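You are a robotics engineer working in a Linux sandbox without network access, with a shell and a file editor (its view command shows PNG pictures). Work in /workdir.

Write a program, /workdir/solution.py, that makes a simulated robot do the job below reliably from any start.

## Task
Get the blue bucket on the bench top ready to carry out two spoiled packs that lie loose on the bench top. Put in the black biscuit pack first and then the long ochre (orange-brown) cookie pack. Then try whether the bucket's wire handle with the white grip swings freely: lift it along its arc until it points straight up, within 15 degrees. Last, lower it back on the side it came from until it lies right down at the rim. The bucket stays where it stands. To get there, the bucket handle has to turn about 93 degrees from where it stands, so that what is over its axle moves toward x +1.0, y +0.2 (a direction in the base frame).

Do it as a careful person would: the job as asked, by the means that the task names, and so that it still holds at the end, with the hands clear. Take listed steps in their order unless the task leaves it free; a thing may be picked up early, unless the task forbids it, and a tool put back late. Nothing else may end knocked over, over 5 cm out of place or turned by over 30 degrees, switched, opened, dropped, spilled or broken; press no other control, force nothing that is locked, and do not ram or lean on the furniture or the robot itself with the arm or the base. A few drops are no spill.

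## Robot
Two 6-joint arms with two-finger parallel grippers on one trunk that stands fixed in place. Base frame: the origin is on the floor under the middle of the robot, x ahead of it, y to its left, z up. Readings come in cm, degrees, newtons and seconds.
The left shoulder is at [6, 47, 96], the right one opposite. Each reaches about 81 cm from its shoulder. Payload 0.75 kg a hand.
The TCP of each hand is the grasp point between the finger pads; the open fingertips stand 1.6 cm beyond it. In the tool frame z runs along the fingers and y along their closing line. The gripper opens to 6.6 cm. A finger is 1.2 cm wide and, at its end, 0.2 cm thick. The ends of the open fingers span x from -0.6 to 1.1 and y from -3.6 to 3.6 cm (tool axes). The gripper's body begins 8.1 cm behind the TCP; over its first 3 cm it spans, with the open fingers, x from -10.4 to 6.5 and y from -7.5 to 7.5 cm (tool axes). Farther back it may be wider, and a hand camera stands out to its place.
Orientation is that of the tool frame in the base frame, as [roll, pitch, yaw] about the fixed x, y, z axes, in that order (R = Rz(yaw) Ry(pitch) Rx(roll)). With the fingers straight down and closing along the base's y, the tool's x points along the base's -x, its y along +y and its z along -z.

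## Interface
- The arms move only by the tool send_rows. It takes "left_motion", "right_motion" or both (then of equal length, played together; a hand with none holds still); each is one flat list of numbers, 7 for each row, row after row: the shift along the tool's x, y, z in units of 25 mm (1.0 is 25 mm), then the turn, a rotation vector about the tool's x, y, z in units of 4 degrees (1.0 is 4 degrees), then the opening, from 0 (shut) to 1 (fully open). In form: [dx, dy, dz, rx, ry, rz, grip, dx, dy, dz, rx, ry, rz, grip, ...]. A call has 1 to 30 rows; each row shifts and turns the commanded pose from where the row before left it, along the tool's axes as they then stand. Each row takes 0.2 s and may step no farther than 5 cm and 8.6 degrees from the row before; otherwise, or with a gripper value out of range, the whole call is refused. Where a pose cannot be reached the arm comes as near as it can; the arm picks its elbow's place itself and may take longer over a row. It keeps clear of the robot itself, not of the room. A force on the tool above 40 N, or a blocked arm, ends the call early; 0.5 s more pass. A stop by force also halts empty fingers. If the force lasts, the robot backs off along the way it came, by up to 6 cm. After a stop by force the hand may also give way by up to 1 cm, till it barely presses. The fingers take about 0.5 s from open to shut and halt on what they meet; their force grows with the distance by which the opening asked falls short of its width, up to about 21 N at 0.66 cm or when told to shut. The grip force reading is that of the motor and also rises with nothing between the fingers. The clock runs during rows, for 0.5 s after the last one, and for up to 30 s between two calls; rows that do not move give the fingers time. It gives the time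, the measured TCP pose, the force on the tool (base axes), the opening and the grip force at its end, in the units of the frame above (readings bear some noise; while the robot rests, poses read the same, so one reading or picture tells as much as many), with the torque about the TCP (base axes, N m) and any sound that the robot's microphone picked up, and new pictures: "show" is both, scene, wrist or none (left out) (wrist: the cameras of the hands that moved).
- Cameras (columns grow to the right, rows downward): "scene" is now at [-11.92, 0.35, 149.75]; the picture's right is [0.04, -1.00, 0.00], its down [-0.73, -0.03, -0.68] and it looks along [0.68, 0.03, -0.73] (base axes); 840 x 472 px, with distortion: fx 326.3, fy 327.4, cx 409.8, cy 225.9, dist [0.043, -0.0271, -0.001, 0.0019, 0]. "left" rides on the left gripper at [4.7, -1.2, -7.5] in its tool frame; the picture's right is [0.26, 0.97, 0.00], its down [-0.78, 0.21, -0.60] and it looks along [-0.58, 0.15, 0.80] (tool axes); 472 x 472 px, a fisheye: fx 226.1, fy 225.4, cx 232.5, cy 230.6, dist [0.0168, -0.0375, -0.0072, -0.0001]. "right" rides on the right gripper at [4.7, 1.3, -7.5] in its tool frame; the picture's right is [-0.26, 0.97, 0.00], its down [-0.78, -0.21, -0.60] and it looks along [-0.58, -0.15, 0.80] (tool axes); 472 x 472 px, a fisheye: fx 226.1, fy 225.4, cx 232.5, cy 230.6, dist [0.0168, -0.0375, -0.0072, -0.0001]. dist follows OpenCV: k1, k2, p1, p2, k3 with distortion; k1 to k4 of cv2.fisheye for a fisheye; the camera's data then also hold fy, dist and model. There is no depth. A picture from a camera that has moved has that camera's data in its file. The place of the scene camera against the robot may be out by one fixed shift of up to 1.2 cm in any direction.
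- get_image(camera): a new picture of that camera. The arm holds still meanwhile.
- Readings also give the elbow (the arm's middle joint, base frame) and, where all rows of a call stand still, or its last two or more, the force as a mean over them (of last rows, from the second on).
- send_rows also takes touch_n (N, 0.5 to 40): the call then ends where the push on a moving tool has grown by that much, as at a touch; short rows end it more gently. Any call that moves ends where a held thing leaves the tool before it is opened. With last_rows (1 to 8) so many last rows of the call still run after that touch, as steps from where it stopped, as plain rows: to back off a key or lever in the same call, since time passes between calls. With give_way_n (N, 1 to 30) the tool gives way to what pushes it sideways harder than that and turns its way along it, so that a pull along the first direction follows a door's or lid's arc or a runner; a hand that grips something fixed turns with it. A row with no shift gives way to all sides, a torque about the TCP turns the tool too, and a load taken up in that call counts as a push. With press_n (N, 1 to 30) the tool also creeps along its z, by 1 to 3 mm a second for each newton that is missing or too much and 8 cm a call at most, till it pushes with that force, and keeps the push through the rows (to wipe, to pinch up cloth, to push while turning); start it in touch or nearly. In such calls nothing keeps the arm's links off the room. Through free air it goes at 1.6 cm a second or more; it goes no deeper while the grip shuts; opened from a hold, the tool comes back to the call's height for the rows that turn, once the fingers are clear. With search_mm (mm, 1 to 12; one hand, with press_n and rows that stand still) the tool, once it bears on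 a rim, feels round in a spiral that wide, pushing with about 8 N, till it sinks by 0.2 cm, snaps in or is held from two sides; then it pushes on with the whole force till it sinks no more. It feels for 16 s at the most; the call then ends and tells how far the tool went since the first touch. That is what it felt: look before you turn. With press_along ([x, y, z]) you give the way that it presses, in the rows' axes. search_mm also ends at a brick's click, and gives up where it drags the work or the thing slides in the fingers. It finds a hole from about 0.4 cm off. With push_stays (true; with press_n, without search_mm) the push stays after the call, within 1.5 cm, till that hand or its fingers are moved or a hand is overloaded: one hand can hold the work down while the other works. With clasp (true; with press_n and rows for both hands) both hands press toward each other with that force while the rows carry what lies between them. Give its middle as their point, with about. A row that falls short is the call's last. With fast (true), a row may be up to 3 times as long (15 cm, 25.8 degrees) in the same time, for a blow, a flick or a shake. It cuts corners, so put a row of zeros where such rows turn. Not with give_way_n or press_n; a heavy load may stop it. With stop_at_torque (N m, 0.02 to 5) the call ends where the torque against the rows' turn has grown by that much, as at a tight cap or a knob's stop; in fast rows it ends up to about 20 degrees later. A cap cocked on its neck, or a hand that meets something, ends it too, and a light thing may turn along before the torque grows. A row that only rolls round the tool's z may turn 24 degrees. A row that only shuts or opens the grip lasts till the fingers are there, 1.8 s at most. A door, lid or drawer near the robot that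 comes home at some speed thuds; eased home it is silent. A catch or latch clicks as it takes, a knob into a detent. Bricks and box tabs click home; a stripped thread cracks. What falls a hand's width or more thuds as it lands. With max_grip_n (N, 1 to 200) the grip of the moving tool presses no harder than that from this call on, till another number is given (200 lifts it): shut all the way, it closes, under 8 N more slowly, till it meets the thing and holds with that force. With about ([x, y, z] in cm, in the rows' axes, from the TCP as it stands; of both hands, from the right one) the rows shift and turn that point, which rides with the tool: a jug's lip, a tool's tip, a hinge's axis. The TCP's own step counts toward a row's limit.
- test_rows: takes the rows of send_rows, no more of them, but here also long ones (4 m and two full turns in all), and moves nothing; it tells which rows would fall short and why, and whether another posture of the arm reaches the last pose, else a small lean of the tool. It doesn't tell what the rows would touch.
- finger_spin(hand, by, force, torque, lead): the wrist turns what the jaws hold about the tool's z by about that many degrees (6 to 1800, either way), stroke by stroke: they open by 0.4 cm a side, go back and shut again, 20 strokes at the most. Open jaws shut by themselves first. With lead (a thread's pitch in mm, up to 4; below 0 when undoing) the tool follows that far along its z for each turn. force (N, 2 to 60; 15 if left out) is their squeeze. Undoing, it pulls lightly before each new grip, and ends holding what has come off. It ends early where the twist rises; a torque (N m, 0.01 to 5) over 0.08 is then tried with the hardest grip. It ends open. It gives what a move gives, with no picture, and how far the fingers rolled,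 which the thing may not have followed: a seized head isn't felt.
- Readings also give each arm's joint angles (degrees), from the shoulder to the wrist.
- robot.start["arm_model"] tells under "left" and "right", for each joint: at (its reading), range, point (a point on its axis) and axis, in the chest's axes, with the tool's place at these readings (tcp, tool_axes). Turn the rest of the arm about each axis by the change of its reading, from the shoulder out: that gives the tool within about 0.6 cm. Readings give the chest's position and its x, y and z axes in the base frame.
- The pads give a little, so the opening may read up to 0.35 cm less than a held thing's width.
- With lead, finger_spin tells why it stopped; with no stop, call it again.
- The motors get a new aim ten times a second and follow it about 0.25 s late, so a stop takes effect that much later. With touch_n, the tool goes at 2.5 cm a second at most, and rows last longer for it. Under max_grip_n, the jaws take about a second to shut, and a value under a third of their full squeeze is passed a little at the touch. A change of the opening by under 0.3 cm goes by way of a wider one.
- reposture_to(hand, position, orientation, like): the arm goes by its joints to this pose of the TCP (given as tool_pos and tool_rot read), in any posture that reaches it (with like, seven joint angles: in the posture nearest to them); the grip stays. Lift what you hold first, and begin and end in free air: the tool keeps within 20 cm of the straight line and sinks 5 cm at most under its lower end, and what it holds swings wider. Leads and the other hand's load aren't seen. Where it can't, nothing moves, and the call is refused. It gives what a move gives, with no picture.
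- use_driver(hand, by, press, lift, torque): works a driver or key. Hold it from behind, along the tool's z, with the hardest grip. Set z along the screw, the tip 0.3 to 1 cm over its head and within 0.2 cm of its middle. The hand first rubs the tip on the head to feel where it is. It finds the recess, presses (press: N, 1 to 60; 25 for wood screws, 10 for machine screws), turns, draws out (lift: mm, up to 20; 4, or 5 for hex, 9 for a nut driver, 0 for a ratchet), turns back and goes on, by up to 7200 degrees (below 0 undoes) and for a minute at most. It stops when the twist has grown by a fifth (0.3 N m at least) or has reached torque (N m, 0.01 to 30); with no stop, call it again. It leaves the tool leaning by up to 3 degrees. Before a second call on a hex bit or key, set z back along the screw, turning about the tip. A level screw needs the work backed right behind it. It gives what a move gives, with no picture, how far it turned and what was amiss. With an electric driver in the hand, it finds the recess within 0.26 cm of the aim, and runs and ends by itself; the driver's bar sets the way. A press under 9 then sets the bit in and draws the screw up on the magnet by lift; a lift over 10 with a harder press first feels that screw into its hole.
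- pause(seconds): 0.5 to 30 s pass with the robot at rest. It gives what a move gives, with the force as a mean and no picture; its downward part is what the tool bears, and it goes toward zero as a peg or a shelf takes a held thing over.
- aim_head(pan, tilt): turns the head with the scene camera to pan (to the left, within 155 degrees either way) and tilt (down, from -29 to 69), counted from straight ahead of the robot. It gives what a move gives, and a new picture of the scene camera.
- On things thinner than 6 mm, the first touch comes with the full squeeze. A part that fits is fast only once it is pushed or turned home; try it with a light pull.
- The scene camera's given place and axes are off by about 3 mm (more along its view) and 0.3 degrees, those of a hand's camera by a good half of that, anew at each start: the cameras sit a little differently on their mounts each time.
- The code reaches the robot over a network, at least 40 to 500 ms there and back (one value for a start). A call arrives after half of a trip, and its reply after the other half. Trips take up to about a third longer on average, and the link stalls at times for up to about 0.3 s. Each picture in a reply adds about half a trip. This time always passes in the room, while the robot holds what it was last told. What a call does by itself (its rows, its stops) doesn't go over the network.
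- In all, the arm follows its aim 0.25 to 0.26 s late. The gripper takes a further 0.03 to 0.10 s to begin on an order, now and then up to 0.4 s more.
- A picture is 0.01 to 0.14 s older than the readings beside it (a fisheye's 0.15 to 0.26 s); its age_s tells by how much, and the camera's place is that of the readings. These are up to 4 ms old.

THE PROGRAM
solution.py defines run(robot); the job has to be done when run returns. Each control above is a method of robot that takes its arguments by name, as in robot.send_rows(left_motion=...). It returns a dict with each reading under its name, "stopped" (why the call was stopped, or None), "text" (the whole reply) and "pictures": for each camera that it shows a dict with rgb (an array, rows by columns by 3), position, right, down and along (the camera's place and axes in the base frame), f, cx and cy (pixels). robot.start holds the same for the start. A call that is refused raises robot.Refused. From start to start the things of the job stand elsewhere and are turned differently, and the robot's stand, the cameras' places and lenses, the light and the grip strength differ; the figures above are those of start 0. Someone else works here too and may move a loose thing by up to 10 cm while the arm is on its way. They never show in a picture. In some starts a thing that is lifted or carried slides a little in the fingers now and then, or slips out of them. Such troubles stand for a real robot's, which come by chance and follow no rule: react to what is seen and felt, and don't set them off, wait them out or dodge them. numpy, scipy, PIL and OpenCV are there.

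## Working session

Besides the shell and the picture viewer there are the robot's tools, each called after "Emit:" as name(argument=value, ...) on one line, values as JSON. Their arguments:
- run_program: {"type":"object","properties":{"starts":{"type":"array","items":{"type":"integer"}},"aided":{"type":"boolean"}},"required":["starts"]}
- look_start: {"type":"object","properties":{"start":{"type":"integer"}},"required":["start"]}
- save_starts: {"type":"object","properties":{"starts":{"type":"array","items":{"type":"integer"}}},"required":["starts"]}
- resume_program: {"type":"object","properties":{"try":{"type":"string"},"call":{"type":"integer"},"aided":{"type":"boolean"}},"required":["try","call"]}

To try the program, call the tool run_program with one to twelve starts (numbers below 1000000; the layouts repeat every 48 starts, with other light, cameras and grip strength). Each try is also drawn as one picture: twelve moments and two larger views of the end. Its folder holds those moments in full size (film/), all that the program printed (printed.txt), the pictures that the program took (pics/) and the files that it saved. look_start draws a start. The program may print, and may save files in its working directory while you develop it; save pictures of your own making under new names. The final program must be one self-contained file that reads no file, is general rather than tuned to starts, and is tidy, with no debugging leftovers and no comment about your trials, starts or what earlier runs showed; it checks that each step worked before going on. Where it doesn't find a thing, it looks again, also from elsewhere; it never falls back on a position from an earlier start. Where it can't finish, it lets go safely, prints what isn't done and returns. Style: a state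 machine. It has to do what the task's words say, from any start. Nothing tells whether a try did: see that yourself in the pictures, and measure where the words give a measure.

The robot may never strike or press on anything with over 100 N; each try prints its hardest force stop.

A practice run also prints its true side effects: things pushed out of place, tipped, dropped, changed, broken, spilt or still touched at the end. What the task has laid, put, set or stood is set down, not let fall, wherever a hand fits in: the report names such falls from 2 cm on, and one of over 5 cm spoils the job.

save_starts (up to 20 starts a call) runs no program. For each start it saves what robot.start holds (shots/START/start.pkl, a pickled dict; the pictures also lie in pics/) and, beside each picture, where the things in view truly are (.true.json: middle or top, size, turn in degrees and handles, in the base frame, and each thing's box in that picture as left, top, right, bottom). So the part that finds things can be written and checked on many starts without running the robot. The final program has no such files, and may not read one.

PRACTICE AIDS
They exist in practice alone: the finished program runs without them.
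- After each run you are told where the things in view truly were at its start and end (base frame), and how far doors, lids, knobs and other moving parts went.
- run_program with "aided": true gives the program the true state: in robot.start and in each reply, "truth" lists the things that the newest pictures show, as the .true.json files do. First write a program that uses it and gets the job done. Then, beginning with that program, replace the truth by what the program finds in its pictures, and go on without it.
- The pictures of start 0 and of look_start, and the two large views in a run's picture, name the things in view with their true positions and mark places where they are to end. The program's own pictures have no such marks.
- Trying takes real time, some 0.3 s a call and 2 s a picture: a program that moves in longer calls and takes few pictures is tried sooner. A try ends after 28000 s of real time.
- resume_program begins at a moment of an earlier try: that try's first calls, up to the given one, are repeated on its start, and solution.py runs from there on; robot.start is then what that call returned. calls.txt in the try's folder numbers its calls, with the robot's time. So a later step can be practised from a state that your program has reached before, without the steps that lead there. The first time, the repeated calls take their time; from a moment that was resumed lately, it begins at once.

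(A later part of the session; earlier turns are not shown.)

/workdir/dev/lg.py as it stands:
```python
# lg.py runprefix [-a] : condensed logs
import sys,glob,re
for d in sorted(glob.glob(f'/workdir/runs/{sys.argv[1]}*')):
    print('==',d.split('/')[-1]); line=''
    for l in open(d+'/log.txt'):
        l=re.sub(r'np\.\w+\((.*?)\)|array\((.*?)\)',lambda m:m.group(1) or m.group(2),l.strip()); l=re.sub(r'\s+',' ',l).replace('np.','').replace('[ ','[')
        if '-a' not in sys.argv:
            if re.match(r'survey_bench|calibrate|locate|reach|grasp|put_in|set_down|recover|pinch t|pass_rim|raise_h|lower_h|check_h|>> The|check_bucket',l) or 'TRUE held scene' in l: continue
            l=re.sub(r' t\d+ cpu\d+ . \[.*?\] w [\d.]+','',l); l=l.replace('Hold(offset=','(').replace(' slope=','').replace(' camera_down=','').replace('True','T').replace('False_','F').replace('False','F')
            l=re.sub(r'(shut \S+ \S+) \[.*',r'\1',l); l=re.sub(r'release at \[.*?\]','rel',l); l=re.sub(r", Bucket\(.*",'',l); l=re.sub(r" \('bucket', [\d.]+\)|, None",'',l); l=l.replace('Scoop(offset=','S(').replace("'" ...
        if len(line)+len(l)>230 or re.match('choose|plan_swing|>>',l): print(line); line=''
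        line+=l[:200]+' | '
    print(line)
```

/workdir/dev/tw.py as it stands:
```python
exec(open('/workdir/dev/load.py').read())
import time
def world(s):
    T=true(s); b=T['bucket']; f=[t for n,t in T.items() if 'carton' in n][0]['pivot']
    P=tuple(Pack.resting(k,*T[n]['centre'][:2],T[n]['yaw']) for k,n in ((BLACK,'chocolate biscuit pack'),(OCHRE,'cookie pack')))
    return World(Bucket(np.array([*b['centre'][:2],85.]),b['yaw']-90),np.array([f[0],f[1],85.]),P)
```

Emit:
run_program(starts=[30,26,13,16,22,10], aided=true)

```text
start 30: the program ran to its end; ended at 525 s after 211 calls; force stops 0; side effects: none; picture: runs/032_start30/film.png
truly, at the start (base frame, cm): chocolate biscuit pack middle [33.8, -20.4, 88.7], turned -44.0 degrees; bucket middle [45.5, 9.0, 98.2], turned 96.0 degrees; cookie pack middle [46.9, 38.4, 88.3], turned -92.0 degrees; stock carton left flap middle [53.8, -32.0, 108.6], turned to 52.3 degrees (shut -90.0, open 60.0); clear key middle [64.0, 54.5, 93.3], slid to -0.0 (shut 0.0, open 0.3); checked cloth middle [58.5, 34.4, 86.9], its own corners [[55.6, 33.6, 85.1], [61.9, 27.8, 85.3], [52.6, 32.1, 85.2], [56.0, 47.9, 85.5]], 17% lying open; print key middle [64.0, 59.5, 93.3], slid to -0.0 (shut 0.0, open 0.3); cookie pack middle [63.9, -73.3, 109.2], turned -93.0 degrees
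truly, at the end (base frame, cm): bucket middle [45.4, 9.0, 98.2], turned 95.0 degrees; cookie pack middle [45.8, 7.8, 92.7]; bucket handle middle [58.7, 10.1, 108.8], turned to 93.0 degrees (shut 93.0, open -93.0); stock carton left flap middle [53.8, -32.0, 108.6], turned to 52.3 degrees (shut -90.0, open 60.0); clear key middle [64.0, 54.5, 93.3], slid to -0.0 (shut 0.0, open 0.3); checked cloth middle [58.5, 34.4, 86.9], its own corners [[55.6, 33.6, 85.1], [61.9, 27.8, 85.3], [52.6, 32.1, 85.2], [56.0, 47.9, 85.5]], 17% lying open; print key middle [64.0, 59.5, 93.3], slid to -0.0 (shut 0.0, open 0.3); cookie pack middle [63.9, -73.3, 109.2], turned -93.0 degrees
truly, parts that move: stock carton left flap turns from -90 (shut) to 60 (open) degrees: 52.3 at the start, 52.3 to 52.3 on the way, 52.3 at the end; clear key slides from 0 (shut) to 3 (open) mm: -0 at the start, -0 to -0 on the way, -0 at the end; print key slides from 0 (shut) to 3 (open) mm: -0 at the start, -0 to -0 on the way, -0 at the end; station power switch turns from -12 (shut) to 12 (open) degrees: 12 at the start, 12 to 12 on the way, 12 at the end; bucket handle turns from 93 (shut) to -93 (open) degrees: 93 at the start, 3.2 to 93 on the way, 93 at the end; label roll lid turns from 0 (shut) to 93 (open) degrees: -0 at the start, -0 to -0 on the way, -0 at the end; stock carton back flap turns from -90 (shut) to 60 (open) degrees: 38.2 at the start, 38.2 to 38.2 on the way, 38.2 at the end; spray bottle trigger turns from 0 (shut) to 20 (open) degrees: -0 at the start, -0 to -0 on the way, -0 at the end
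Trouble in grasp: the black biscuit pack is not between the fingers
The black biscuit pack is in the bucket.
The ochre cookie pack is in the bucket.
The handle swings up freely.
The handle lies at the rim again. All is done.

start 26: the program ran to its end; ended at 486 s after 198 calls; force stops 0; side effects: none; picture: runs/032_start26/film.png
truly, at the start (base frame, cm): chocolate biscuit pack middle [53.6, -21.8, 88.7], turned -3.0 degrees; bucket middle [52.0, 2.9, 98.2], turned 14.0 degrees; cookie pack middle [49.1, 40.7, 88.3], turned 0.0 degrees; bucket handle middle [55.2, -10.0, 108.8], turned to 93.0 degrees (shut 93.0, open -93.0); stock carton left flap middle [63.8, -37.0, 108.6], turned to 52.3 degrees (shut -90.0, open 60.0)
truly, at the end (base frame, cm): chocolate biscuit pack middle [54.0, 5.5, 88.1]; bucket middle [52.5, 3.2, 98.2], turned 13.0 degrees; cookie pack middle [54.3, 4.9, 92.6]; bucket handle middle [55.5, -9.8, 108.8], turned to 93.0 degrees (shut 93.0, open -93.0); stock carton left flap middle [63.8, -37.0, 108.6], turned to 52.3 degrees (shut -90.0, open 60.0)
truly, parts that move: bucket handle turns from 93 (shut) to -93 (open) degrees: 93 at the start, 5 to 93 on the way, 93 at the end; stock carton left flap turns from -90 (shut) to 60 (open) degrees: 52.3 at the start, 52.3 to 52.3 on the way, 52.3 at the end; stock carton back flap turns from -90 (shut) to 60 (open) degrees: 38.2 at the start, 38.2 to 38.2 on the way, 38.2 at the end; stock carton front flap turns from -90 (shut) to 60 (open) degrees: 55.4 at the start, 55.4 to 55.4 on the way, 55.4 at the end; clear key slides from 0 (shut) to 3 (open) mm: -0 at the start, -0 to -0 on the way, -0 at the end; print key slides from 0 (shut) to 3 (open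) mm: -0 at the start, -0 to -0 on the way, -0 at the end; station power switch turns from -12 (shut) to 12 (open) degrees: 12 at the start, 12 to 12 on the way, 12 at the end; label roll lid turns from 0 (shut) to 93 (open) degrees: -0 at the start, -0 to -0 on the way, -0 at the end
The black biscuit pack is in the bucket.
The ochre cookie pack is in the bucket.
The handle swings up freely.
The handle lies at the rim again. All is done.

start 13: the program ran to its end; ended at 1060 s after 554 calls; force stops 0; side effects: none; picture: runs/032_start13/film.png
truly, at the start (base frame, cm): chocolate biscuit pack middle [32.4, -19.3, 88.7], turned 99.0 degrees; bucket middle [54.6, -10.0, 98.2], turned 73.0 degrees; cookie pack middle [47.2, 22.0, 88.3], turned -24.0 degrees; stock carton left flap middle [58.8, -47.0, 108.6], turned to 52.3 degrees (shut -90.0, open 60.0)
truly, at the end (base frame, cm): bucket middle [51.7, -8.4, 98.2], turned 65.0 degrees; cookie pack middle [56.5, -8.2, 91.0]; bucket handle middle [63.8, -14.0, 108.8], turned to 93.0 degrees (shut 93.0, open -93.0); stock carton left flap middle [58.8, -47.0, 108.6], turned to 52.3 degrees (shut -90.0, open 60.0)
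truly, parts that move: stock carton left flap turns from -90 (shut) to 60 (open) degrees: 52.3 at the start, 52.3 to 52.3 on the way, 52.3 at the end; bucket handle turns from 93 (shut) to -93 (open) degrees: 93 at the start, 5.5 to 93 on the way, 93 at the end; clear key slides from 0 (shut) to 3 (open) mm: -0 at the start, -0 to -0 on the way, -0 at the end; print key slides from 0 (shut) to 3 (open) mm: -0 at the start, -0 to -0 on the way, -0 at the end; stock carton back flap turns from -90 (shut) to 60 (open) degrees: 38.2 at the start, 38.2 to 38.2 on the way, 38.2 at the end; station power switch turns from -12 (shut) to 12 (open) degrees: 12 at the start, 12 to 12 on the way, 12 at the end; label roll lid turns from 0 (shut) to 93 (open) degrees: -0 at the start, -0 to -0 on the way, -0 at the end
The black biscuit pack is in the bucket.
The ochre cookie pack is in the bucket.
Trouble in raise_handle: the wire was lost on the way up
Trouble in pass_rim: the right arm was stopped in row 4 (right hand): the held thing left the tool; the comman
Trouble in pass_rim: the fingertips can't take the wire past the rim
Trouble in raise_handle: the wire was lost on the way up
The handle swings up freely.
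Trouble in lower_handle: the fingertips can't take the wire past the rim
The handle lies at the rim again. All is done.

start 16: the program ran to its end; ended at 383 s after 169 calls; force stops 0; side effects: none; picture: runs/032_start16/film.png
truly, at the start (base frame, cm): chocolate biscuit pack middle [44.7, -27.6, 88.7], turned 135.0 degrees; bucket middle [49.8, 1.7, 98.2], turned -14.0 degrees; cookie pack middle [30.6, 32.2, 88.3], turned 135.0 degrees; bucket handle middle [46.5, -11.2, 108.8], turned to 93.0 degrees (shut 93.0, open -93.0); stock carton left flap middle [53.8, -37.0, 108.6], turned to 52.3 degrees (shut -90.0, open 60.0); clear key middle [64.0, 49.5, 93.3], slid to -0.0 (shut 0.0, open 0.3); print key middle [64.0, 54.5, 93.3], slid to -0.0 (shut 0.0, open 0.3); checked cloth middle [58.5, 29.4, 86.9], its own corners [[55.6, 28.6, 85.1], [61.9, 22.8, 85.3], [52.6, 27.1, 85.2], [56.0, 42.9, 85.5]], 17% lying open
truly, at the end (base frame, cm): bucket middle [49.3, 2.1, 98.2], turned -15.0 degrees; cookie pack middle [47.1, 3.5, 95.5]; bucket handle middle [45.9, -10.7, 108.8], turned to 93.0 degrees (shut 93.0, open -93.0); stock carton left flap middle [53.8, -37.0, 108.6], turned to 52.3 degrees (shut -90.0, open 60.0); clear key middle [64.0, 49.5, 93.3], slid to -0.0 (shut 0.0, open 0.3); print key middle [64.0, 54.5, 93.3], slid to -0.0 (shut 0.0, open 0.3); checked cloth middle [58.5, 29.4, 86.9], its own corners [[55.6, 28.6, 85.1], [61.9, 22.8, 85.3], [52.6, 27.1, 85.2], [56.0, 42.9, 85.5]], 17% lying open
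truly, parts that move: bucket handle turns from 93 (shut) to -93 (open) degrees: 93 at the start, 4.4 to 93 on the way, 93 at the end; stock carton left flap turns from -90 (shut) to 60 (open) degrees: 52.3 at the start, 52.3 to 52.3 on the way, 52.3 at the end; clear key slides from 0 (shut) to 3 (open) mm: -0 at the start, -0 to -0 on the way, -0 at the end; print key slides from 0 (shut) to 3 (open) mm: -0 at the start, -0 to -0 on the way, -0 at the end; station power switch turns from -12 (shut) to 12 (open) degrees: 12 at the start, 12 to 12 on the way, 12 at the end; stock carton back flap turns from -90 (shut) to 60 (open) degrees: 38.2 at the start, 38.2 to 38.2 on the way, 38.2 at the end; stock carton front flap turns from -90 (shut) to 60 (open) degrees: 55.4 at the start, 55.4 to 55.4 on the way, 55.4 at the end; spray bottle trigger turns from 0 (shut) to 20 (open) degrees: -0 at the start, -0 to -0 on the way, -0 at the end
The black biscuit pack is in the bucket.
The ochre cookie pack is in the bucket.
The handle swings up freely.
The handle lies at the rim again. All is done.

start 22: the program ran to its end; ended at 404 s after 171 calls; force stops 1, the hardest at 40 N; side effects: none; picture: runs/032_start22/film.png
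truly, at the start (base frame, cm): chocolate biscuit pack middle [38.7, -20.3, 88.7], turned -49.0 degrees; bucket middle [56.2, 6.7, 98.2], turned -159.0 degrees; cookie pack middle [48.8, 46.9, 88.3], turned -2.0 degrees; bucket handle middle [51.4, 19.1, 108.8], turned to 93.0 degrees (shut 93.0, open -93.0); stock carton left flap middle [58.8, -32.0, 108.6], turned to 52.3 degrees (shut -90.0, open 60.0)
truly, at the end (base frame, cm): bucket middle [56.1, 4.8, 98.2], turned -161.0 degrees; bucket handle middle [51.8, 17.3, 108.8], turned to 93.0 degrees (shut 93.0, open -93.0); stock carton left flap middle [58.8, -32.0, 108.6], turned to 52.3 degrees (shut -90.0, open 60.0)
truly, parts that move: bucket handle turns from 93 (shut) to -93 (open) degrees: 93 at the start, 4.8 to 93 on the way, 93 at the end; stock carton left flap turns from -90 (shut) to 60 (open) degrees: 52.3 at the start, 52.3 to 52.3 on the way, 52.3 at the end; clear key slides from 0 (shut) to 3 (open) mm: -0 at the start, -0 to -0 on the way, -0 at the end; stock carton front flap turns from -90 (shut) to 60 (open) degrees: 55.4 at the start, 55.4 to 55.4 on the way, 55.4 at the end; stock carton back flap turns from -90 (shut) to 60 (open) degrees: 38.2 at the start, 38.2 to 38.2 on the way, 38.2 at the end; print key slides from 0 (shut) to 3 (open) mm: -0 at the start, -0 to -0 on the way, -0 at the end; station power switch turns from -12 (shut) to 12 (open) degrees: 12 at the start, 12 to 12 on the way, 12 at the end; label roll lid turns from 0 (shut) to 93 (open) degrees: -0 at the start, -0 to -0 on the way, -0 at the end
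The black biscuit pack is in the bucket.
The ochre cookie pack is in the bucket.
The handle swings up freely.
Trouble in lower_handle: the wire slipped off over the rim
The handle lies at the rim again. All is done.

start 10: the program ran to its end; ended at 430 s after 187 calls; force stops 0; side effects: none; picture: runs/032_start10/film.png
truly, at the start (base frame, cm): chocolate biscuit pack middle [55.6, -32.7, 88.7], turned -114.0 degrees; bucket middle [39.6, -5.2, 98.2], turned -163.0 degrees; cookie pack middle [44.3, 28.6, 88.3], turned -153.0 degrees; bucket handle middle [35.8, 7.5, 108.8], turned to 93.0 degrees (shut 93.0, open -93.0); stock carton left flap middle [58.8, -47.0, 108.6], turned to 52.3 degrees (shut -90.0, open 60.0)
truly, at the end (base frame, cm): chocolate biscuit pack middle [43.4, -8.4, 88.9]; bucket middle [39.9, -5.9, 98.2], turned -163.0 degrees; cookie pack middle [36.4, -6.5, 90.3]; bucket handle middle [36.1, 6.8, 108.8], turned to 93.0 degrees (shut 93.0, open -93.0); stock carton left flap middle [58.8, -47.0, 108.6], turned to 52.3 degrees (shut -90.0, open 60.0)
truly, parts that move: bucket handle turns from 93 (shut) to -93 (open) degrees: 93 at the start, 4.6 to 93 on the way, 93 at the end; stock carton left flap turns from -90 (shut) to 60 (open) degrees: 52.3 at the start, 52.3 to 52.3 on the way, 52.3 at the end; clear key slides from 0 (shut) to 3 (open) mm: -0 at the start, -0 to -0 on the way, -0 at the end; print key slides from 0 (shut) to 3 (open) mm: -0 at the start, -0 to -0 on the way, -0 at the end; station power switch turns from -12 (shut) to 12 (open) degrees: 12 at the start, 12 to 12 on the way, 12 at the end; stock carton back flap turns from -90 (shut) to 60 (open) degrees: 38.2 at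 the start, 38.2 to 38.2 on the way, 38.2 at the end; stock carton front flap turns from -90 (shut) to 60 (open) degrees: 55.4 at the start, 55.4 to 55.4 on the way, 55.4 at the end; label roll lid turns from 0 (shut) to 93 (open) degrees: -0 at the start, -0 to -0 on the way, -0 at the end
The black biscuit pack is in the bucket.
The ochre cookie pack is in the bucket.
The handle swings up freely.
The handle lies at the rim again. All is done.
```

```bash
cd /workdir; python3 dev/lg.py 032
```

```text
== 032_start10

choose (right, (1.5,45,T), 6.2, F) | seen ([56.64, -31.71], 65, F) | share 0.60 | share 0.66 | share 0.93 | shut 2.16 30.6 | rel err [0.01 -0.04 0.01] w 2.16 planned COM [36.62 -36.44 88.81] | 
TRUE held right (chocol, ([35.4, -36.4, 88.9], 93.2)) (bucket, ([39.6, -5.2, 98.2], -163.0)) (cookie, ([44.3, 28.6, 88.3], -153.0)) | 
choose (right, (3.5,75,T), 3.6, T) | seen ([34.83, -34.71], 6, F) | seen ([34.97, -34.84], 7, F) | share 0.78 | share 0.79 | share 0.65 | shut 2.13 31.9 | rel err [0.12 -0.24 -0.27] w 2.13 planned COM [40.34 -5.3 89.61] | 
TRUE held right (chocol, ([40.8, -5.4, 89.9], 94.6)) (bucket, ([39.6, -5.2, 98.2], -163.0)) (cookie, ([44.3, 28.6, 88.3], -153.0)) | 
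TRUE in right (chocol, ([40.4, -5.7, 89.1], 93.0)) (bucket, ([39.6, -5.2, 98.2], -163.0)) (cookie, ([44.3, 28.6, 88.3], -153.0)) | 
choose (left, (5,40,T), 4.6, T) | seen ([44.28, 28.05], 26, F) | share 0.75 | share 0.87 | share 0.88 | shut 2.67 6.5 | rel err [0.05 0. 1.09] w 2.24 planned COM [42.25 -6.55 93.12] | 
TRUE held left (chocol, ([41.1, -6.2, 89.0], 93.1)) (bucket, ([39.6, -5.2, 98.2], -163.0)) (cookie, ([42.7, -7.1, 94.7], 99.5)) | 
TRUE in left (chocol, ([43.4, -8.4, 88.9], 92.4)) (bucket, ([39.8, -5.7, 98.2], -164.0)) (cookie, ([36.4, -6.5, 90.4], 95.7)) | 
plan_swing (right, -1, [34., 26., -0., -0.] | shut 0.3 33.0 | pinch_at 0 T bite 0.36 out -0.01 | stage 1 tilt 1.1 err [0.07 0.11 -0.23] w 0.3 bite 0.36 | stage 2 tilt 1.2 err [0.09 0.02 0.03] w 0.3 bite 0.36 | 
stage 3 tilt 1.3 err [0.13 0.02 0.02] w 0.3 bite 0.36 | shut 0.32 33.1 | shut 0.3 33.3 | pinch_at 5 T bite 0.36 out 0.07 | stage 4 tilt 1.5 err [0.08 0.18 -0.38] w 0.3 bite 0.36 | 
stage 3 tilt 1.4 err [0.11 -0.02 -0.05] w 0.3 bite 0.36 | stage 0 tilt 1.2 err [0.06 -0.05 0.08] w 0.3 bite 0.36 | 
== 032_start13
view rejected right | 
choose (right, (4.5,50,T), 5.1, T) | seen ([31.94, -18.85], 98, F) | share 0.77 | share 0.73 | share 0.86 | shut 2.11 31.8 | rel err [-0. -0.31 -0.26] w 2.1 planned COM [55.31 -9.54 91.08] | 
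TRUE held right (chocol, ([55.3, -9.9, 91.6], 98.1)) (bucket, ([54.6, -10.0, 98.2], 73.0)) (cookie, ([47.2, 22.0, 88.3], -24.0)) | 
TRUE in right (chocol, ([54.7, -10.7, 89.1], 93.0)) (bucket, ([54.6, -10.0, 98.2], 73.0)) (cookie, ([47.2, 22.0, 88.3], -24.0)) | 
choose (left, (0,90,T), 4.8, F) | seen ([47.52, 22.52], 155, F) | share 0.99 | share 0.98 | share 0.85 | shut 2.94 5.8 | rel err [-0.07 0.14 -0.12] w 2.75 planned COM [36.73 10.02 88.23] | 
TRUE held left (chocol, ([54.7, -10.7, 89.1], 93.0)) (bucket, ([54.6, -10.0, 98.2], 73.0)) (cookie, ([36.5, 10.1, 88.4], 92.0)) | 
choose (right, (4.5,50,T), 4.5, T) | seen ([36.69, 9.93], 55, F) | share 0.84 | share 0.72 | share 0.76 | shut 2.61 6.0 | rel err [0.78 -0.76 1.05] w 2.33 planned COM [55.09 -8.31 93.01] | 
TRUE held right (chocol, ([54.1, -9.4, 89.0], 93.2)) (bucket, ([54.6, -10.0, 98.2], 73.0)) (cookie, ([56.4, -7.6, 95.1], 99.0)) | 
TRUE in right (chocol, ([52.4, -7.0, 88.5], 91.6)) (bucket, ([54.6, -9.8, 98.2], 73.0)) (cookie, ([59.0, -9.7, 91.4], 96.8)) | 
plan_swing (right, -1, [-66., -61., 7., -30.] | shut 0.34 33.1 | pinch_at 0 T bite 0.36 out 0.07 | stage 2 tilt 1.3 err [-0. -0.09 -0.19] w 0.35 bite 0.36 | stage 5 tilt 1.1 err [-0.06 0.2 -0.01] w 0.34 bite 0.36 | shut 0.0 25.7 | 
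>> Trouble in raise_handle: the wire was lost on the way up | leave_wire | view rejected scene | 
plan_swing (right, -1, [-60., -60., 3., 4.] | shut 0.32 33.0 | pinch_at 0 T bite 0.36 out -0.13 | stage 2 tilt 1.1 err [0.09 -0.12 -0.3 ] w 0.32 bite 0.36 | stage 3 tilt 1.8 err [0.03 -0.06 -0.49] w 0.33 bite 0.36 | shut 0.32 33.1 | 
pinch_at 0 T bite 0.21 out -0.03 | stage 2 tilt 1.1 err [0.04 -0.17 -0.32] w 0.32 bite 0.21 | stage 3 tilt 1.1 err [0.04 -0.08 -0.31] w 0.32 bite 0.21 | stage 4 tilt 2.1 err [-0.01 0.06 -0.35] w 0.33 bite 0.21 | shut 0.33 32.7 | 
pinch_at 0 T bite 0.06 out 0.06 | stage 2 tilt 1.0 err [-0.03 -0.09 -0.37] w 0.33 bite 0.06 | stage 3 tilt 1.3 err [0.05 0. -0.25] w 0.33 bite 0.06 | stage 4 tilt 1.4 err [0.01 0.08 0.04] w 0.33 bite 0.06 | 
stage 5 tilt 1.9 err [0.03 0.03 0.05] w 0.33 bite 0.06 | shut 0.33 32.9 | pinch_at 0 T bite -0.09 out -0.15 | stage 3 tilt 1.2 err [0.07 -0.06 -0.23] w 0.33 bite -0.09 | stage 4 tilt 1.6 err [0.01 0.11 0.11] w 0.33 bite -0.09 | 
stage 5 tilt 1.8 err [0.06 -0.04 0.08] w 0.33 bite -0.09 | shut 0.32 32.9 | pinch_at 0 T bite -0.24 out 0.05 | stage 2 tilt 1.2 err [0.05 -0.24 -0.33] w 0.31 bite -0.24 | stage 3 tilt 1.3 err [0.04 -0.03 -0.09] w 0.31 bite -0.24 | 
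stage 4 tilt 1.4 err [0.09 -0.04 0.14] w 0.32 bite -0.24 | stage 5 tilt 2.0 err [-0.02 0.06 0.09] w 0.32 bite -0.24 | shut 0.31 33.2 | pinch_at 0 T bite -0.39 out 0.14 | stage 2 tilt 1.0 err [0.05 -0.17 -0.28] w 0.31 bite -0.39 | 
STOP [22. 2. 124. 162. 46. 97.] stopped in row 4 (right hand): the held thing left the tool; the commanded pose is now the | 
>> Trouble in pass_rim: the right arm was stopped in row 4 (right hand): the held thing left the tool; the commanded pose is now the measured one | leave_wire | 
plan_swing (right, -1, [-60., -57., 3., 1.] | shut 0.33 33.2 | pinch_at 0 T bite 0.36 out 0.04 | stage 2 tilt 1.5 err [-0.02 -0.08 -0.05] w 0.33 bite 0.36 | stage 3 tilt 1.7 err [-0.04 0.08 0.08] w 0.33 bite 0.36 | shut 0.33 33.4 | 
pinch_at 0 T bite 0.21 out 0.07 | stage 1 tilt 1.0 err [-0.15 0.08 0.28] w 0.33 bite 0.21 | stage 2 tilt 1.9 err [0.01 -0.01 0.21] w 0.33 bite 0.21 | shut 0.31 32.9 | pinch_at 0 T bite 0.06 out 0.05 | 
stage 2 tilt 1.8 err [-0.1 0.03 0.03] w 0.31 bite 0.06 | shut 0.0 25.3 | pinch_at 0 F bite -0.09 out 0.02 | 
>> Trouble in pass_rim: the fingertips cant take the wire past the rim | leave_wire | 
plan_swing (right, 1, [-58., -38., -40., -26.] | shut 0.45 33.2 | pinch_at 0 T bite 0.36 out -0.14 | stage 1 tilt 1.1 err [-0.3 -0.1 0.54] w 0.44 bite 0.36 | stage 2 tilt 1.7 err [-0.02 -0.13 0.27] w 0.44 bite 0.36 | 
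stage 3 tilt 1.8 err [0.01 -0.01 -0.17] w 0.45 bite 0.36 | shut 0.52 3.3 | pinch_at 0 T bite 0.21 out -0.02 | stage 1 tilt 1.3 err [-0.28 -0.1 0.58] w 0.51 bite 0.21 | stage 2 tilt 1.9 err [-0.04 -0.12 0.16] w 0.51 bite 0.21 | 
shut 0.44 33.1 | pinch_at 0 T bite 0.06 out 0.05 | stage 1 tilt 1.0 err [-0.24 -0.12 0.55] w 0.44 bite 0.06 | stage 2 tilt 1.6 err [-0.15 -0.14 0.34] w 0.44 bite 0.06 | stage 3 tilt 1.3 err [0.08 -0.1 0.14] w 0.44 bite 0.06 | 
stage 4 tilt 1.3 err [0.01 -0.1 -0.04] w 0.43 bite 0.06 | stage 5 tilt 1.3 err [-0.04 0.1 0.05] w 0.43 bite 0.06 | shut 0.0 25.8 | 
>> Trouble in raise_handle: the wire was lost on the way up | leave_wire | 
plan_swing (right, -1, [-60., -61., 3., 2.] | shut 0.32 33.3 | pinch_at 0 T bite 0.36 out -0.00 | stage 1 tilt 1.1 err [-0.19 -0.09 -0.08] w 0.32 bite 0.36 | stage 2 tilt 1.6 err [-0.11 0.04 0.08] w 0.32 bite 0.36 | 
stage 3 tilt 1.5 err [-0.03 0.06 0.21] w 0.32 bite 0.36 | stage 4 tilt 1.6 err [-0.03 -0.05 -0.07] w 0.32 bite 0.36 | stage 5 tilt 1.4 err [0. -0.02 -0.02] w 0.32 bite 0.36 | shut 0.33 33.2 | shut 0.34 33.0 | 
pinch_at 5 T bite 0.36 out -0.10 | stage 4 tilt 1.2 err [-0.32 0.01 0.39] w 0.33 bite 0.36 | stage 3 tilt 1.2 err [-0.07 -0.04 0.29] w 0.33 bite 0.36 | stage 2 tilt 1.9 err [-0. -0.03 0.19] w 0.33 bite 0.36 | shut 0.0 22.7 | 
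pinch_at 5 F bite 0.21 out 0.20 | 
>> Trouble in lower_handle: the fingertips cant take the wire past the rim | leave_wire | 
== 032_start16

choose (right, (5,40,T), 6.5, T) | seen ([45.03, -27.53], 134, F) | share 0.97 | share 0.94 | share 0.92 | shut 1.97 31.5 | rel err [-0.05 -0.11 -0.28] w 1.97 planned COM [51.47 3.06 92.24] | 
TRUE held right (chocol, ([51.0, 2.7, 92.4], 99.5)) (bucket, ([49.8, 1.7, 98.2], -14.0)) (cookie, ([30.6, 32.2, 88.3], 135.0)) | 
TRUE in right (chocol, ([50.1, 1.2, 89.1], 92.9)) (bucket, ([49.8, 1.7, 98.2], -14.0)) (cookie, ([30.6, 32.2, 88.3], 135.0)) | 
choose (left, (2.5,70,F), 5.6, T) | seen ([30.29, 31.66], 135, F) | share 0.96 | share 0.91 | share 0.86 | shut 3.1 5.2 | rel err [-0.12 -0.21 0.33] w 2.81 planned COM [48.04 3.68 93.53] | 
TRUE held left (chocol, ([48.6, 2.6, 89.0], 93.2)) (bucket, ([49.8, 1.7, 98.2], -14.0)) (cookie, ([47.6, 3.9, 94.7], 100.1)) | 
TRUE in left (chocol, ([48.4, 2.6, 89.2], 93.3)) (bucket, ([49.5, 2.1, 98.2], -14.0)) (cookie, ([47.2, 3.5, 95.5], 101.0)) | 
plan_swing (left, 1, [-40., -35., -1., -1.] | shut 0.35 33.2 | pinch_at 0 T bite 0.36 out -0.06 | shut 0.32 32.8 | shut 0.35 33.0 | pinch_at 5 T bite 0.36 out 0.00 | 
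== 032_start22

choose (left, (5,40,T), 5.8, T) | seen ([39.03, -20.42], 131, F) | share 0.88 | share 0.89 | share 0.94 | shut 2.07 27.3 | rel err [0. 0.2 -0.33] w 2.06 planned COM [57.45 6.1 91.54] | 
TRUE held left (chocol, ([57.0, 6.2, 91.8], 98.9)) (bucket, ([56.2, 6.7, 98.2], -159.0)) (cookie, ([48.8, 46.9, 88.3], -2.0)) | 
TRUE in left (chocol, ([56.1, 6.8, 89.1], 92.9)) (bucket, ([56.2, 6.7, 98.2], -159.0)) (cookie, ([48.8, 46.9, 88.3], -2.0)) | 
choose (left, (5,40,T), 6.2, T) | seen ([48.83, 47.73], -1, F) | share 0.82 | share 0.83 | share 0.80 | shut 2.35 7.3 | rel err [0.37 0.65 0.29] w 2.06 planned COM [58.01 4.25 93.93] | 
TRUE held left (chocol, ([54.1, 3.3, 88.9], 92.7)) (bucket, ([56.2, 6.5, 98.2], -159.0)) (cookie, ([57.8, 3.5, 95.7], 101.0)) | 
STOP [-36. 48. 35. -5. 70. 87.] stopped in row 4 (left hand): the force on the tool passed its limit at 40 N (the readings | 
TRUE in left (chocol, ([53.4, 2.3, 88.6], 91.9)) (bucket, ([56.0, 5.3, 98.2], -164.0)) (cookie, ([60.7, 4.7, 91.1], 96.5)) | 
plan_swing (left, 1, [38., 33., 1., 18.] | shut 0.32 28.5 | pinch_at 0 T bite 0.36 out -0.13 | stage 1 tilt 1.2 err [-0.15 0.05 -0.01] w 0.32 bite 0.36 | stage 2 tilt 1.1 err [-0.16 0.08 -0.03] w 0.32 bite 0.36 | 
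stage 3 tilt 1.8 err [-0.03 -0.07 0.12] w 0.32 bite 0.36 | shut 0.32 28.2 | pinch_at 0 T bite 0.21 out 0.04 | stage 1 tilt 1.1 err [-0.15 0.13 0.1 ] w 0.32 bite 0.21 | stage 3 tilt 1.7 err [-0.12 -0.09 -0.03] w 0.32 bite 0.21 | 
stage 4 tilt 1.2 err [0.04 0. 0.01] w 0.32 bite 0.21 | stage 5 tilt 1.1 err [0.05 0.04 -0. ] w 0.32 bite 0.21 | shut 0.36 27.6 | shut 0.0 21.8 | pinch_at 5 F bite 0.21 out 0.10 | 
>> Trouble in lower_handle: the wire slipped off over the rim | leave_wire | 
== 032_start26

choose (right, (4.5,50,T), 6.8, F) | seen ([53.56, -21.8 ], -2, F) | share 0.81 | share 0.76 | share 0.76 | shut 2.02 32.4 | rel err [0.03 -0.2 0.05] w 2.02 planned COM [40.37 -20.23 88.84] | 
TRUE held right (chocol, ([40.2, -20.1, 88.8], 92.8)) (bucket, ([52.0, 2.9, 98.2], 14.0)) (cookie, ([49.1, 40.7, 88.3], 0.0)) | 
choose (left, (5,40,T), 5.7, T) | seen ([40.74, -20.99], 115, F) | share 0.78 | share 0.86 | share 0.95 | shut 2.13 31.3 | rel err [-0.27 0.06 -0.21] w 2.13 planned COM [53.22 1.41 91.59] | 
TRUE held left (chocol, ([52.1, 2.0, 92.2], 99.4)) (bucket, ([52.0, 2.9, 98.2], 14.0)) (cookie, ([49.1, 40.7, 88.3], 0.0)) | 
TRUE in left (chocol, ([50.7, 3.1, 89.1], 92.9)) (bucket, ([52.0, 2.9, 98.2], 14.0)) (cookie, ([49.1, 40.7, 88.3], 0.0)) | 
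choose (left, (5,40,T), 5.7, T) | seen ([49.62, 41.02], 0, F) | share 0.88 | share 0.77 | share 0.77 | shut 3.05 5.4 | rel err [-0.44 -0.04 0.44] w 2.66 planned COM [55.07 2.21 93.51] | 
TRUE held left (chocol, ([52.1, 4.0, 89.2], 93.6)) (bucket, ([52.0, 2.9, 98.2], 14.0)) (cookie, ([55.2, 1.4, 95.4], 101.2)) | 
TRUE in left (chocol, ([54.1, 5.6, 88.3], 91.0)) (bucket, ([52.6, 3.0, 98.2], 15.0)) (cookie, ([54.3, 4.8, 92.7], 97.3)) | 
plan_swing (right, -1, [-35., -34., 2., 9.] | shut 0.34 32.7 | pinch_at 0 T bite 0.36 out -0.12 | shut 0.31 32.9 | shut 0.31 33.2 | pinch_at 5 T bite 0.36 out 0.13 | 
== 032_start30

choose (left, (5,40,T), 5.3, T) | seen ([33.72, -20.3 ], 134, F) | share 0.00 | 
>> Trouble in grasp: the black biscuit pack is not between the fingers | 
choose (right, (2.5,70,F), 4.5, F) | seen ([33.11, -26.49], 135, F) | share 0.91 | share 0.93 | share 0.97 | shut 2.39 22.2 | rel err [0.04 -0.11 -0.05] w 2.36 planned COM [31. -10.37 88.74] | 
TRUE held right (chocol, ([30.7, -10.5, 88.8], 93.2)) (bucket, ([45.5, 9.0, 98.2], 96.0)) (cookie, ([46.9, 38.4, 88.3], -92.0)) | 
choose (left, (2.5,70,T), 3.9, T) | seen ([31.13, -10.61], 140, F) | share 0.89 | share 0.91 | share 0.93 | shut 2.33 21.9 | rel err [-0.04 0.36 -0.29] w 2.33 planned COM [44.82 9.22 89.98] | 
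TRUE held left (chocol, ([44.5, 9.3, 90.2], 95.1)) (bucket, ([45.5, 9.0, 98.2], 96.0)) (cookie, ([46.9, 38.4, 88.3], -92.0)) | 
TRUE in left (chocol, ([43.9, 9.8, 89.1], 92.9)) (bucket, ([45.5, 9.0, 98.2], 96.0)) (cookie, ([46.9, 38.4, 88.3], -92.0)) | 
choose (left, (4,62,T), 3.8, T) | seen ([47.55, 38.48], 88, F) | share 0.94 | share 0.81 | share 0.68 | shut 2.51 6.8 | rel err [-0.04 0.21 0.66] w 2.33 planned COM [46.38 10.16 92.59] | 
TRUE held left (chocol, ([44.5, 10.5, 89.1], 93.1)) (bucket, ([45.5, 9.0, 98.2], 96.0)) (cookie, ([47.1, 9.7, 94.9], 98.9)) | 
TRUE in left (chocol, ([46.1, 12.1, 89.0], 92.6)) (bucket, ([45.5, 9.0, 98.2], 96.0)) (cookie, ([45.6, 7.8, 92.7], 100.1)) | 
plan_swing (left, 1, [45., 41., -7., -6.] | shut 0.34 22.9 | pinch_at 0 T bite 0.36 out 0.04 | stage 3 tilt 1.0 err [-0. 0.15 0.11] w 0.31 bite 0.36 | shut 0.34 22.6 | shut 0.34 23.2 | pinch_at 5 T bite 0.36 out 0.11 | 
stage 3 tilt 1.0 err [0. 0.26 -0.34] w 0.34 bite 0.36 | 
```

```bash
cd /workdir
ls runs/032_start13/pics | wc -l; ls runs/032_start13/pics | grep png | tr '\n' ' ' | cut -c1-2500; cat runs/032_start13/pics/$(ls runs/032_start13/pics | grep scene | tail -2 | head -1) | head -c 600; cat dev/t35.py
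```

```text
206
000_left.png 000_right.png 000_scene.png 001_scene.png 005_left.png 009_left.png 015_left.png 020_left.png 028_right.png 032_right.png 036_right.png 040_right.png 043_scene.png 049_right.png 055_right.png 060_right.png 064_right.png 075_right.png 083_right.png 084_right.png 088_scene.png 094_left.png 099_left.png 103_left.png 107_left.png 116_left.png 126_right.png 131_right.png 135_right.png 139_right.png 148_right.png 156_right.png 157_right.png 160_scene.png 164_scene.png 166_right.png 174_scene.png 176_scene.png 178_scene.png 180_scene.png 182_scene.png 209_scene.png 213_scene.png 215_right.png 223_scene.png 225_scene.png 227_scene.png 243_scene.png 245_scene.png 247_scene.png 249_scene.png 262_scene.png 264_scene.png 266_scene.png 268_scene.png 270_scene.png 288_scene.png 290_scene.png 292_scene.png 294_scene.png 296_scene.png 315_scene.png 317_scene.png 319_scene.png 321_scene.png 323_scene.png 337_scene.png 339_scene.png 346_scene.png 350_scene.png 352_right.png 365_scene.png 367_scene.png 369_scene.png 388_scene.png 390_scene.png 403_scene.png 405_scene.png 424_scene.png 427_scene.png 429_right.png 437_scene.png 439_scene.png 441_scene.png 452_scene.png 454_scene.png 468_scene.png 470_scene.png 472_scene.png 474_scene.png 476_scene.png 505_scene.png 509_scene.png 511_right.png 519_scene.png 521_scene.png 523_scene.png 525_scene.png 527_scene.png 560_scene.png 562_scene.png 564_scene.png 587_scene.png 
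{"position": [-11.62, 0.01, 150.21], "right": [0.0014, -1.0, 0.0], "down": [-0.6945, -0.001, -0.7195], "along": [0.7195, 0.001, -0.6945], "f": 341.7, "cx": 409.8, "cy": 225.9, "fy": 342.9, "dist": [0.043, -0.0271, -0.001, 0.0019, 0], "model": "radial", "age_s": 0.031}exec(open('/workdir/dev/tw.py').read())
for s in (1,30,3):
    fs=sorted(glob.glob(f'runs/024_start{s}/pics/*_scene.json')); V=[View.of_scene(loadpic(f[:-5])) for f in fs[1:39]]
    S=Survey(); S.restart(V[0]); t=time.time()
    print(s,*['%d:%.1f'%(i,bucket_tilt(v,S.camera(v),S.bucket)) for i,v in enumerate(V) if i>5],time.time()-t)
```

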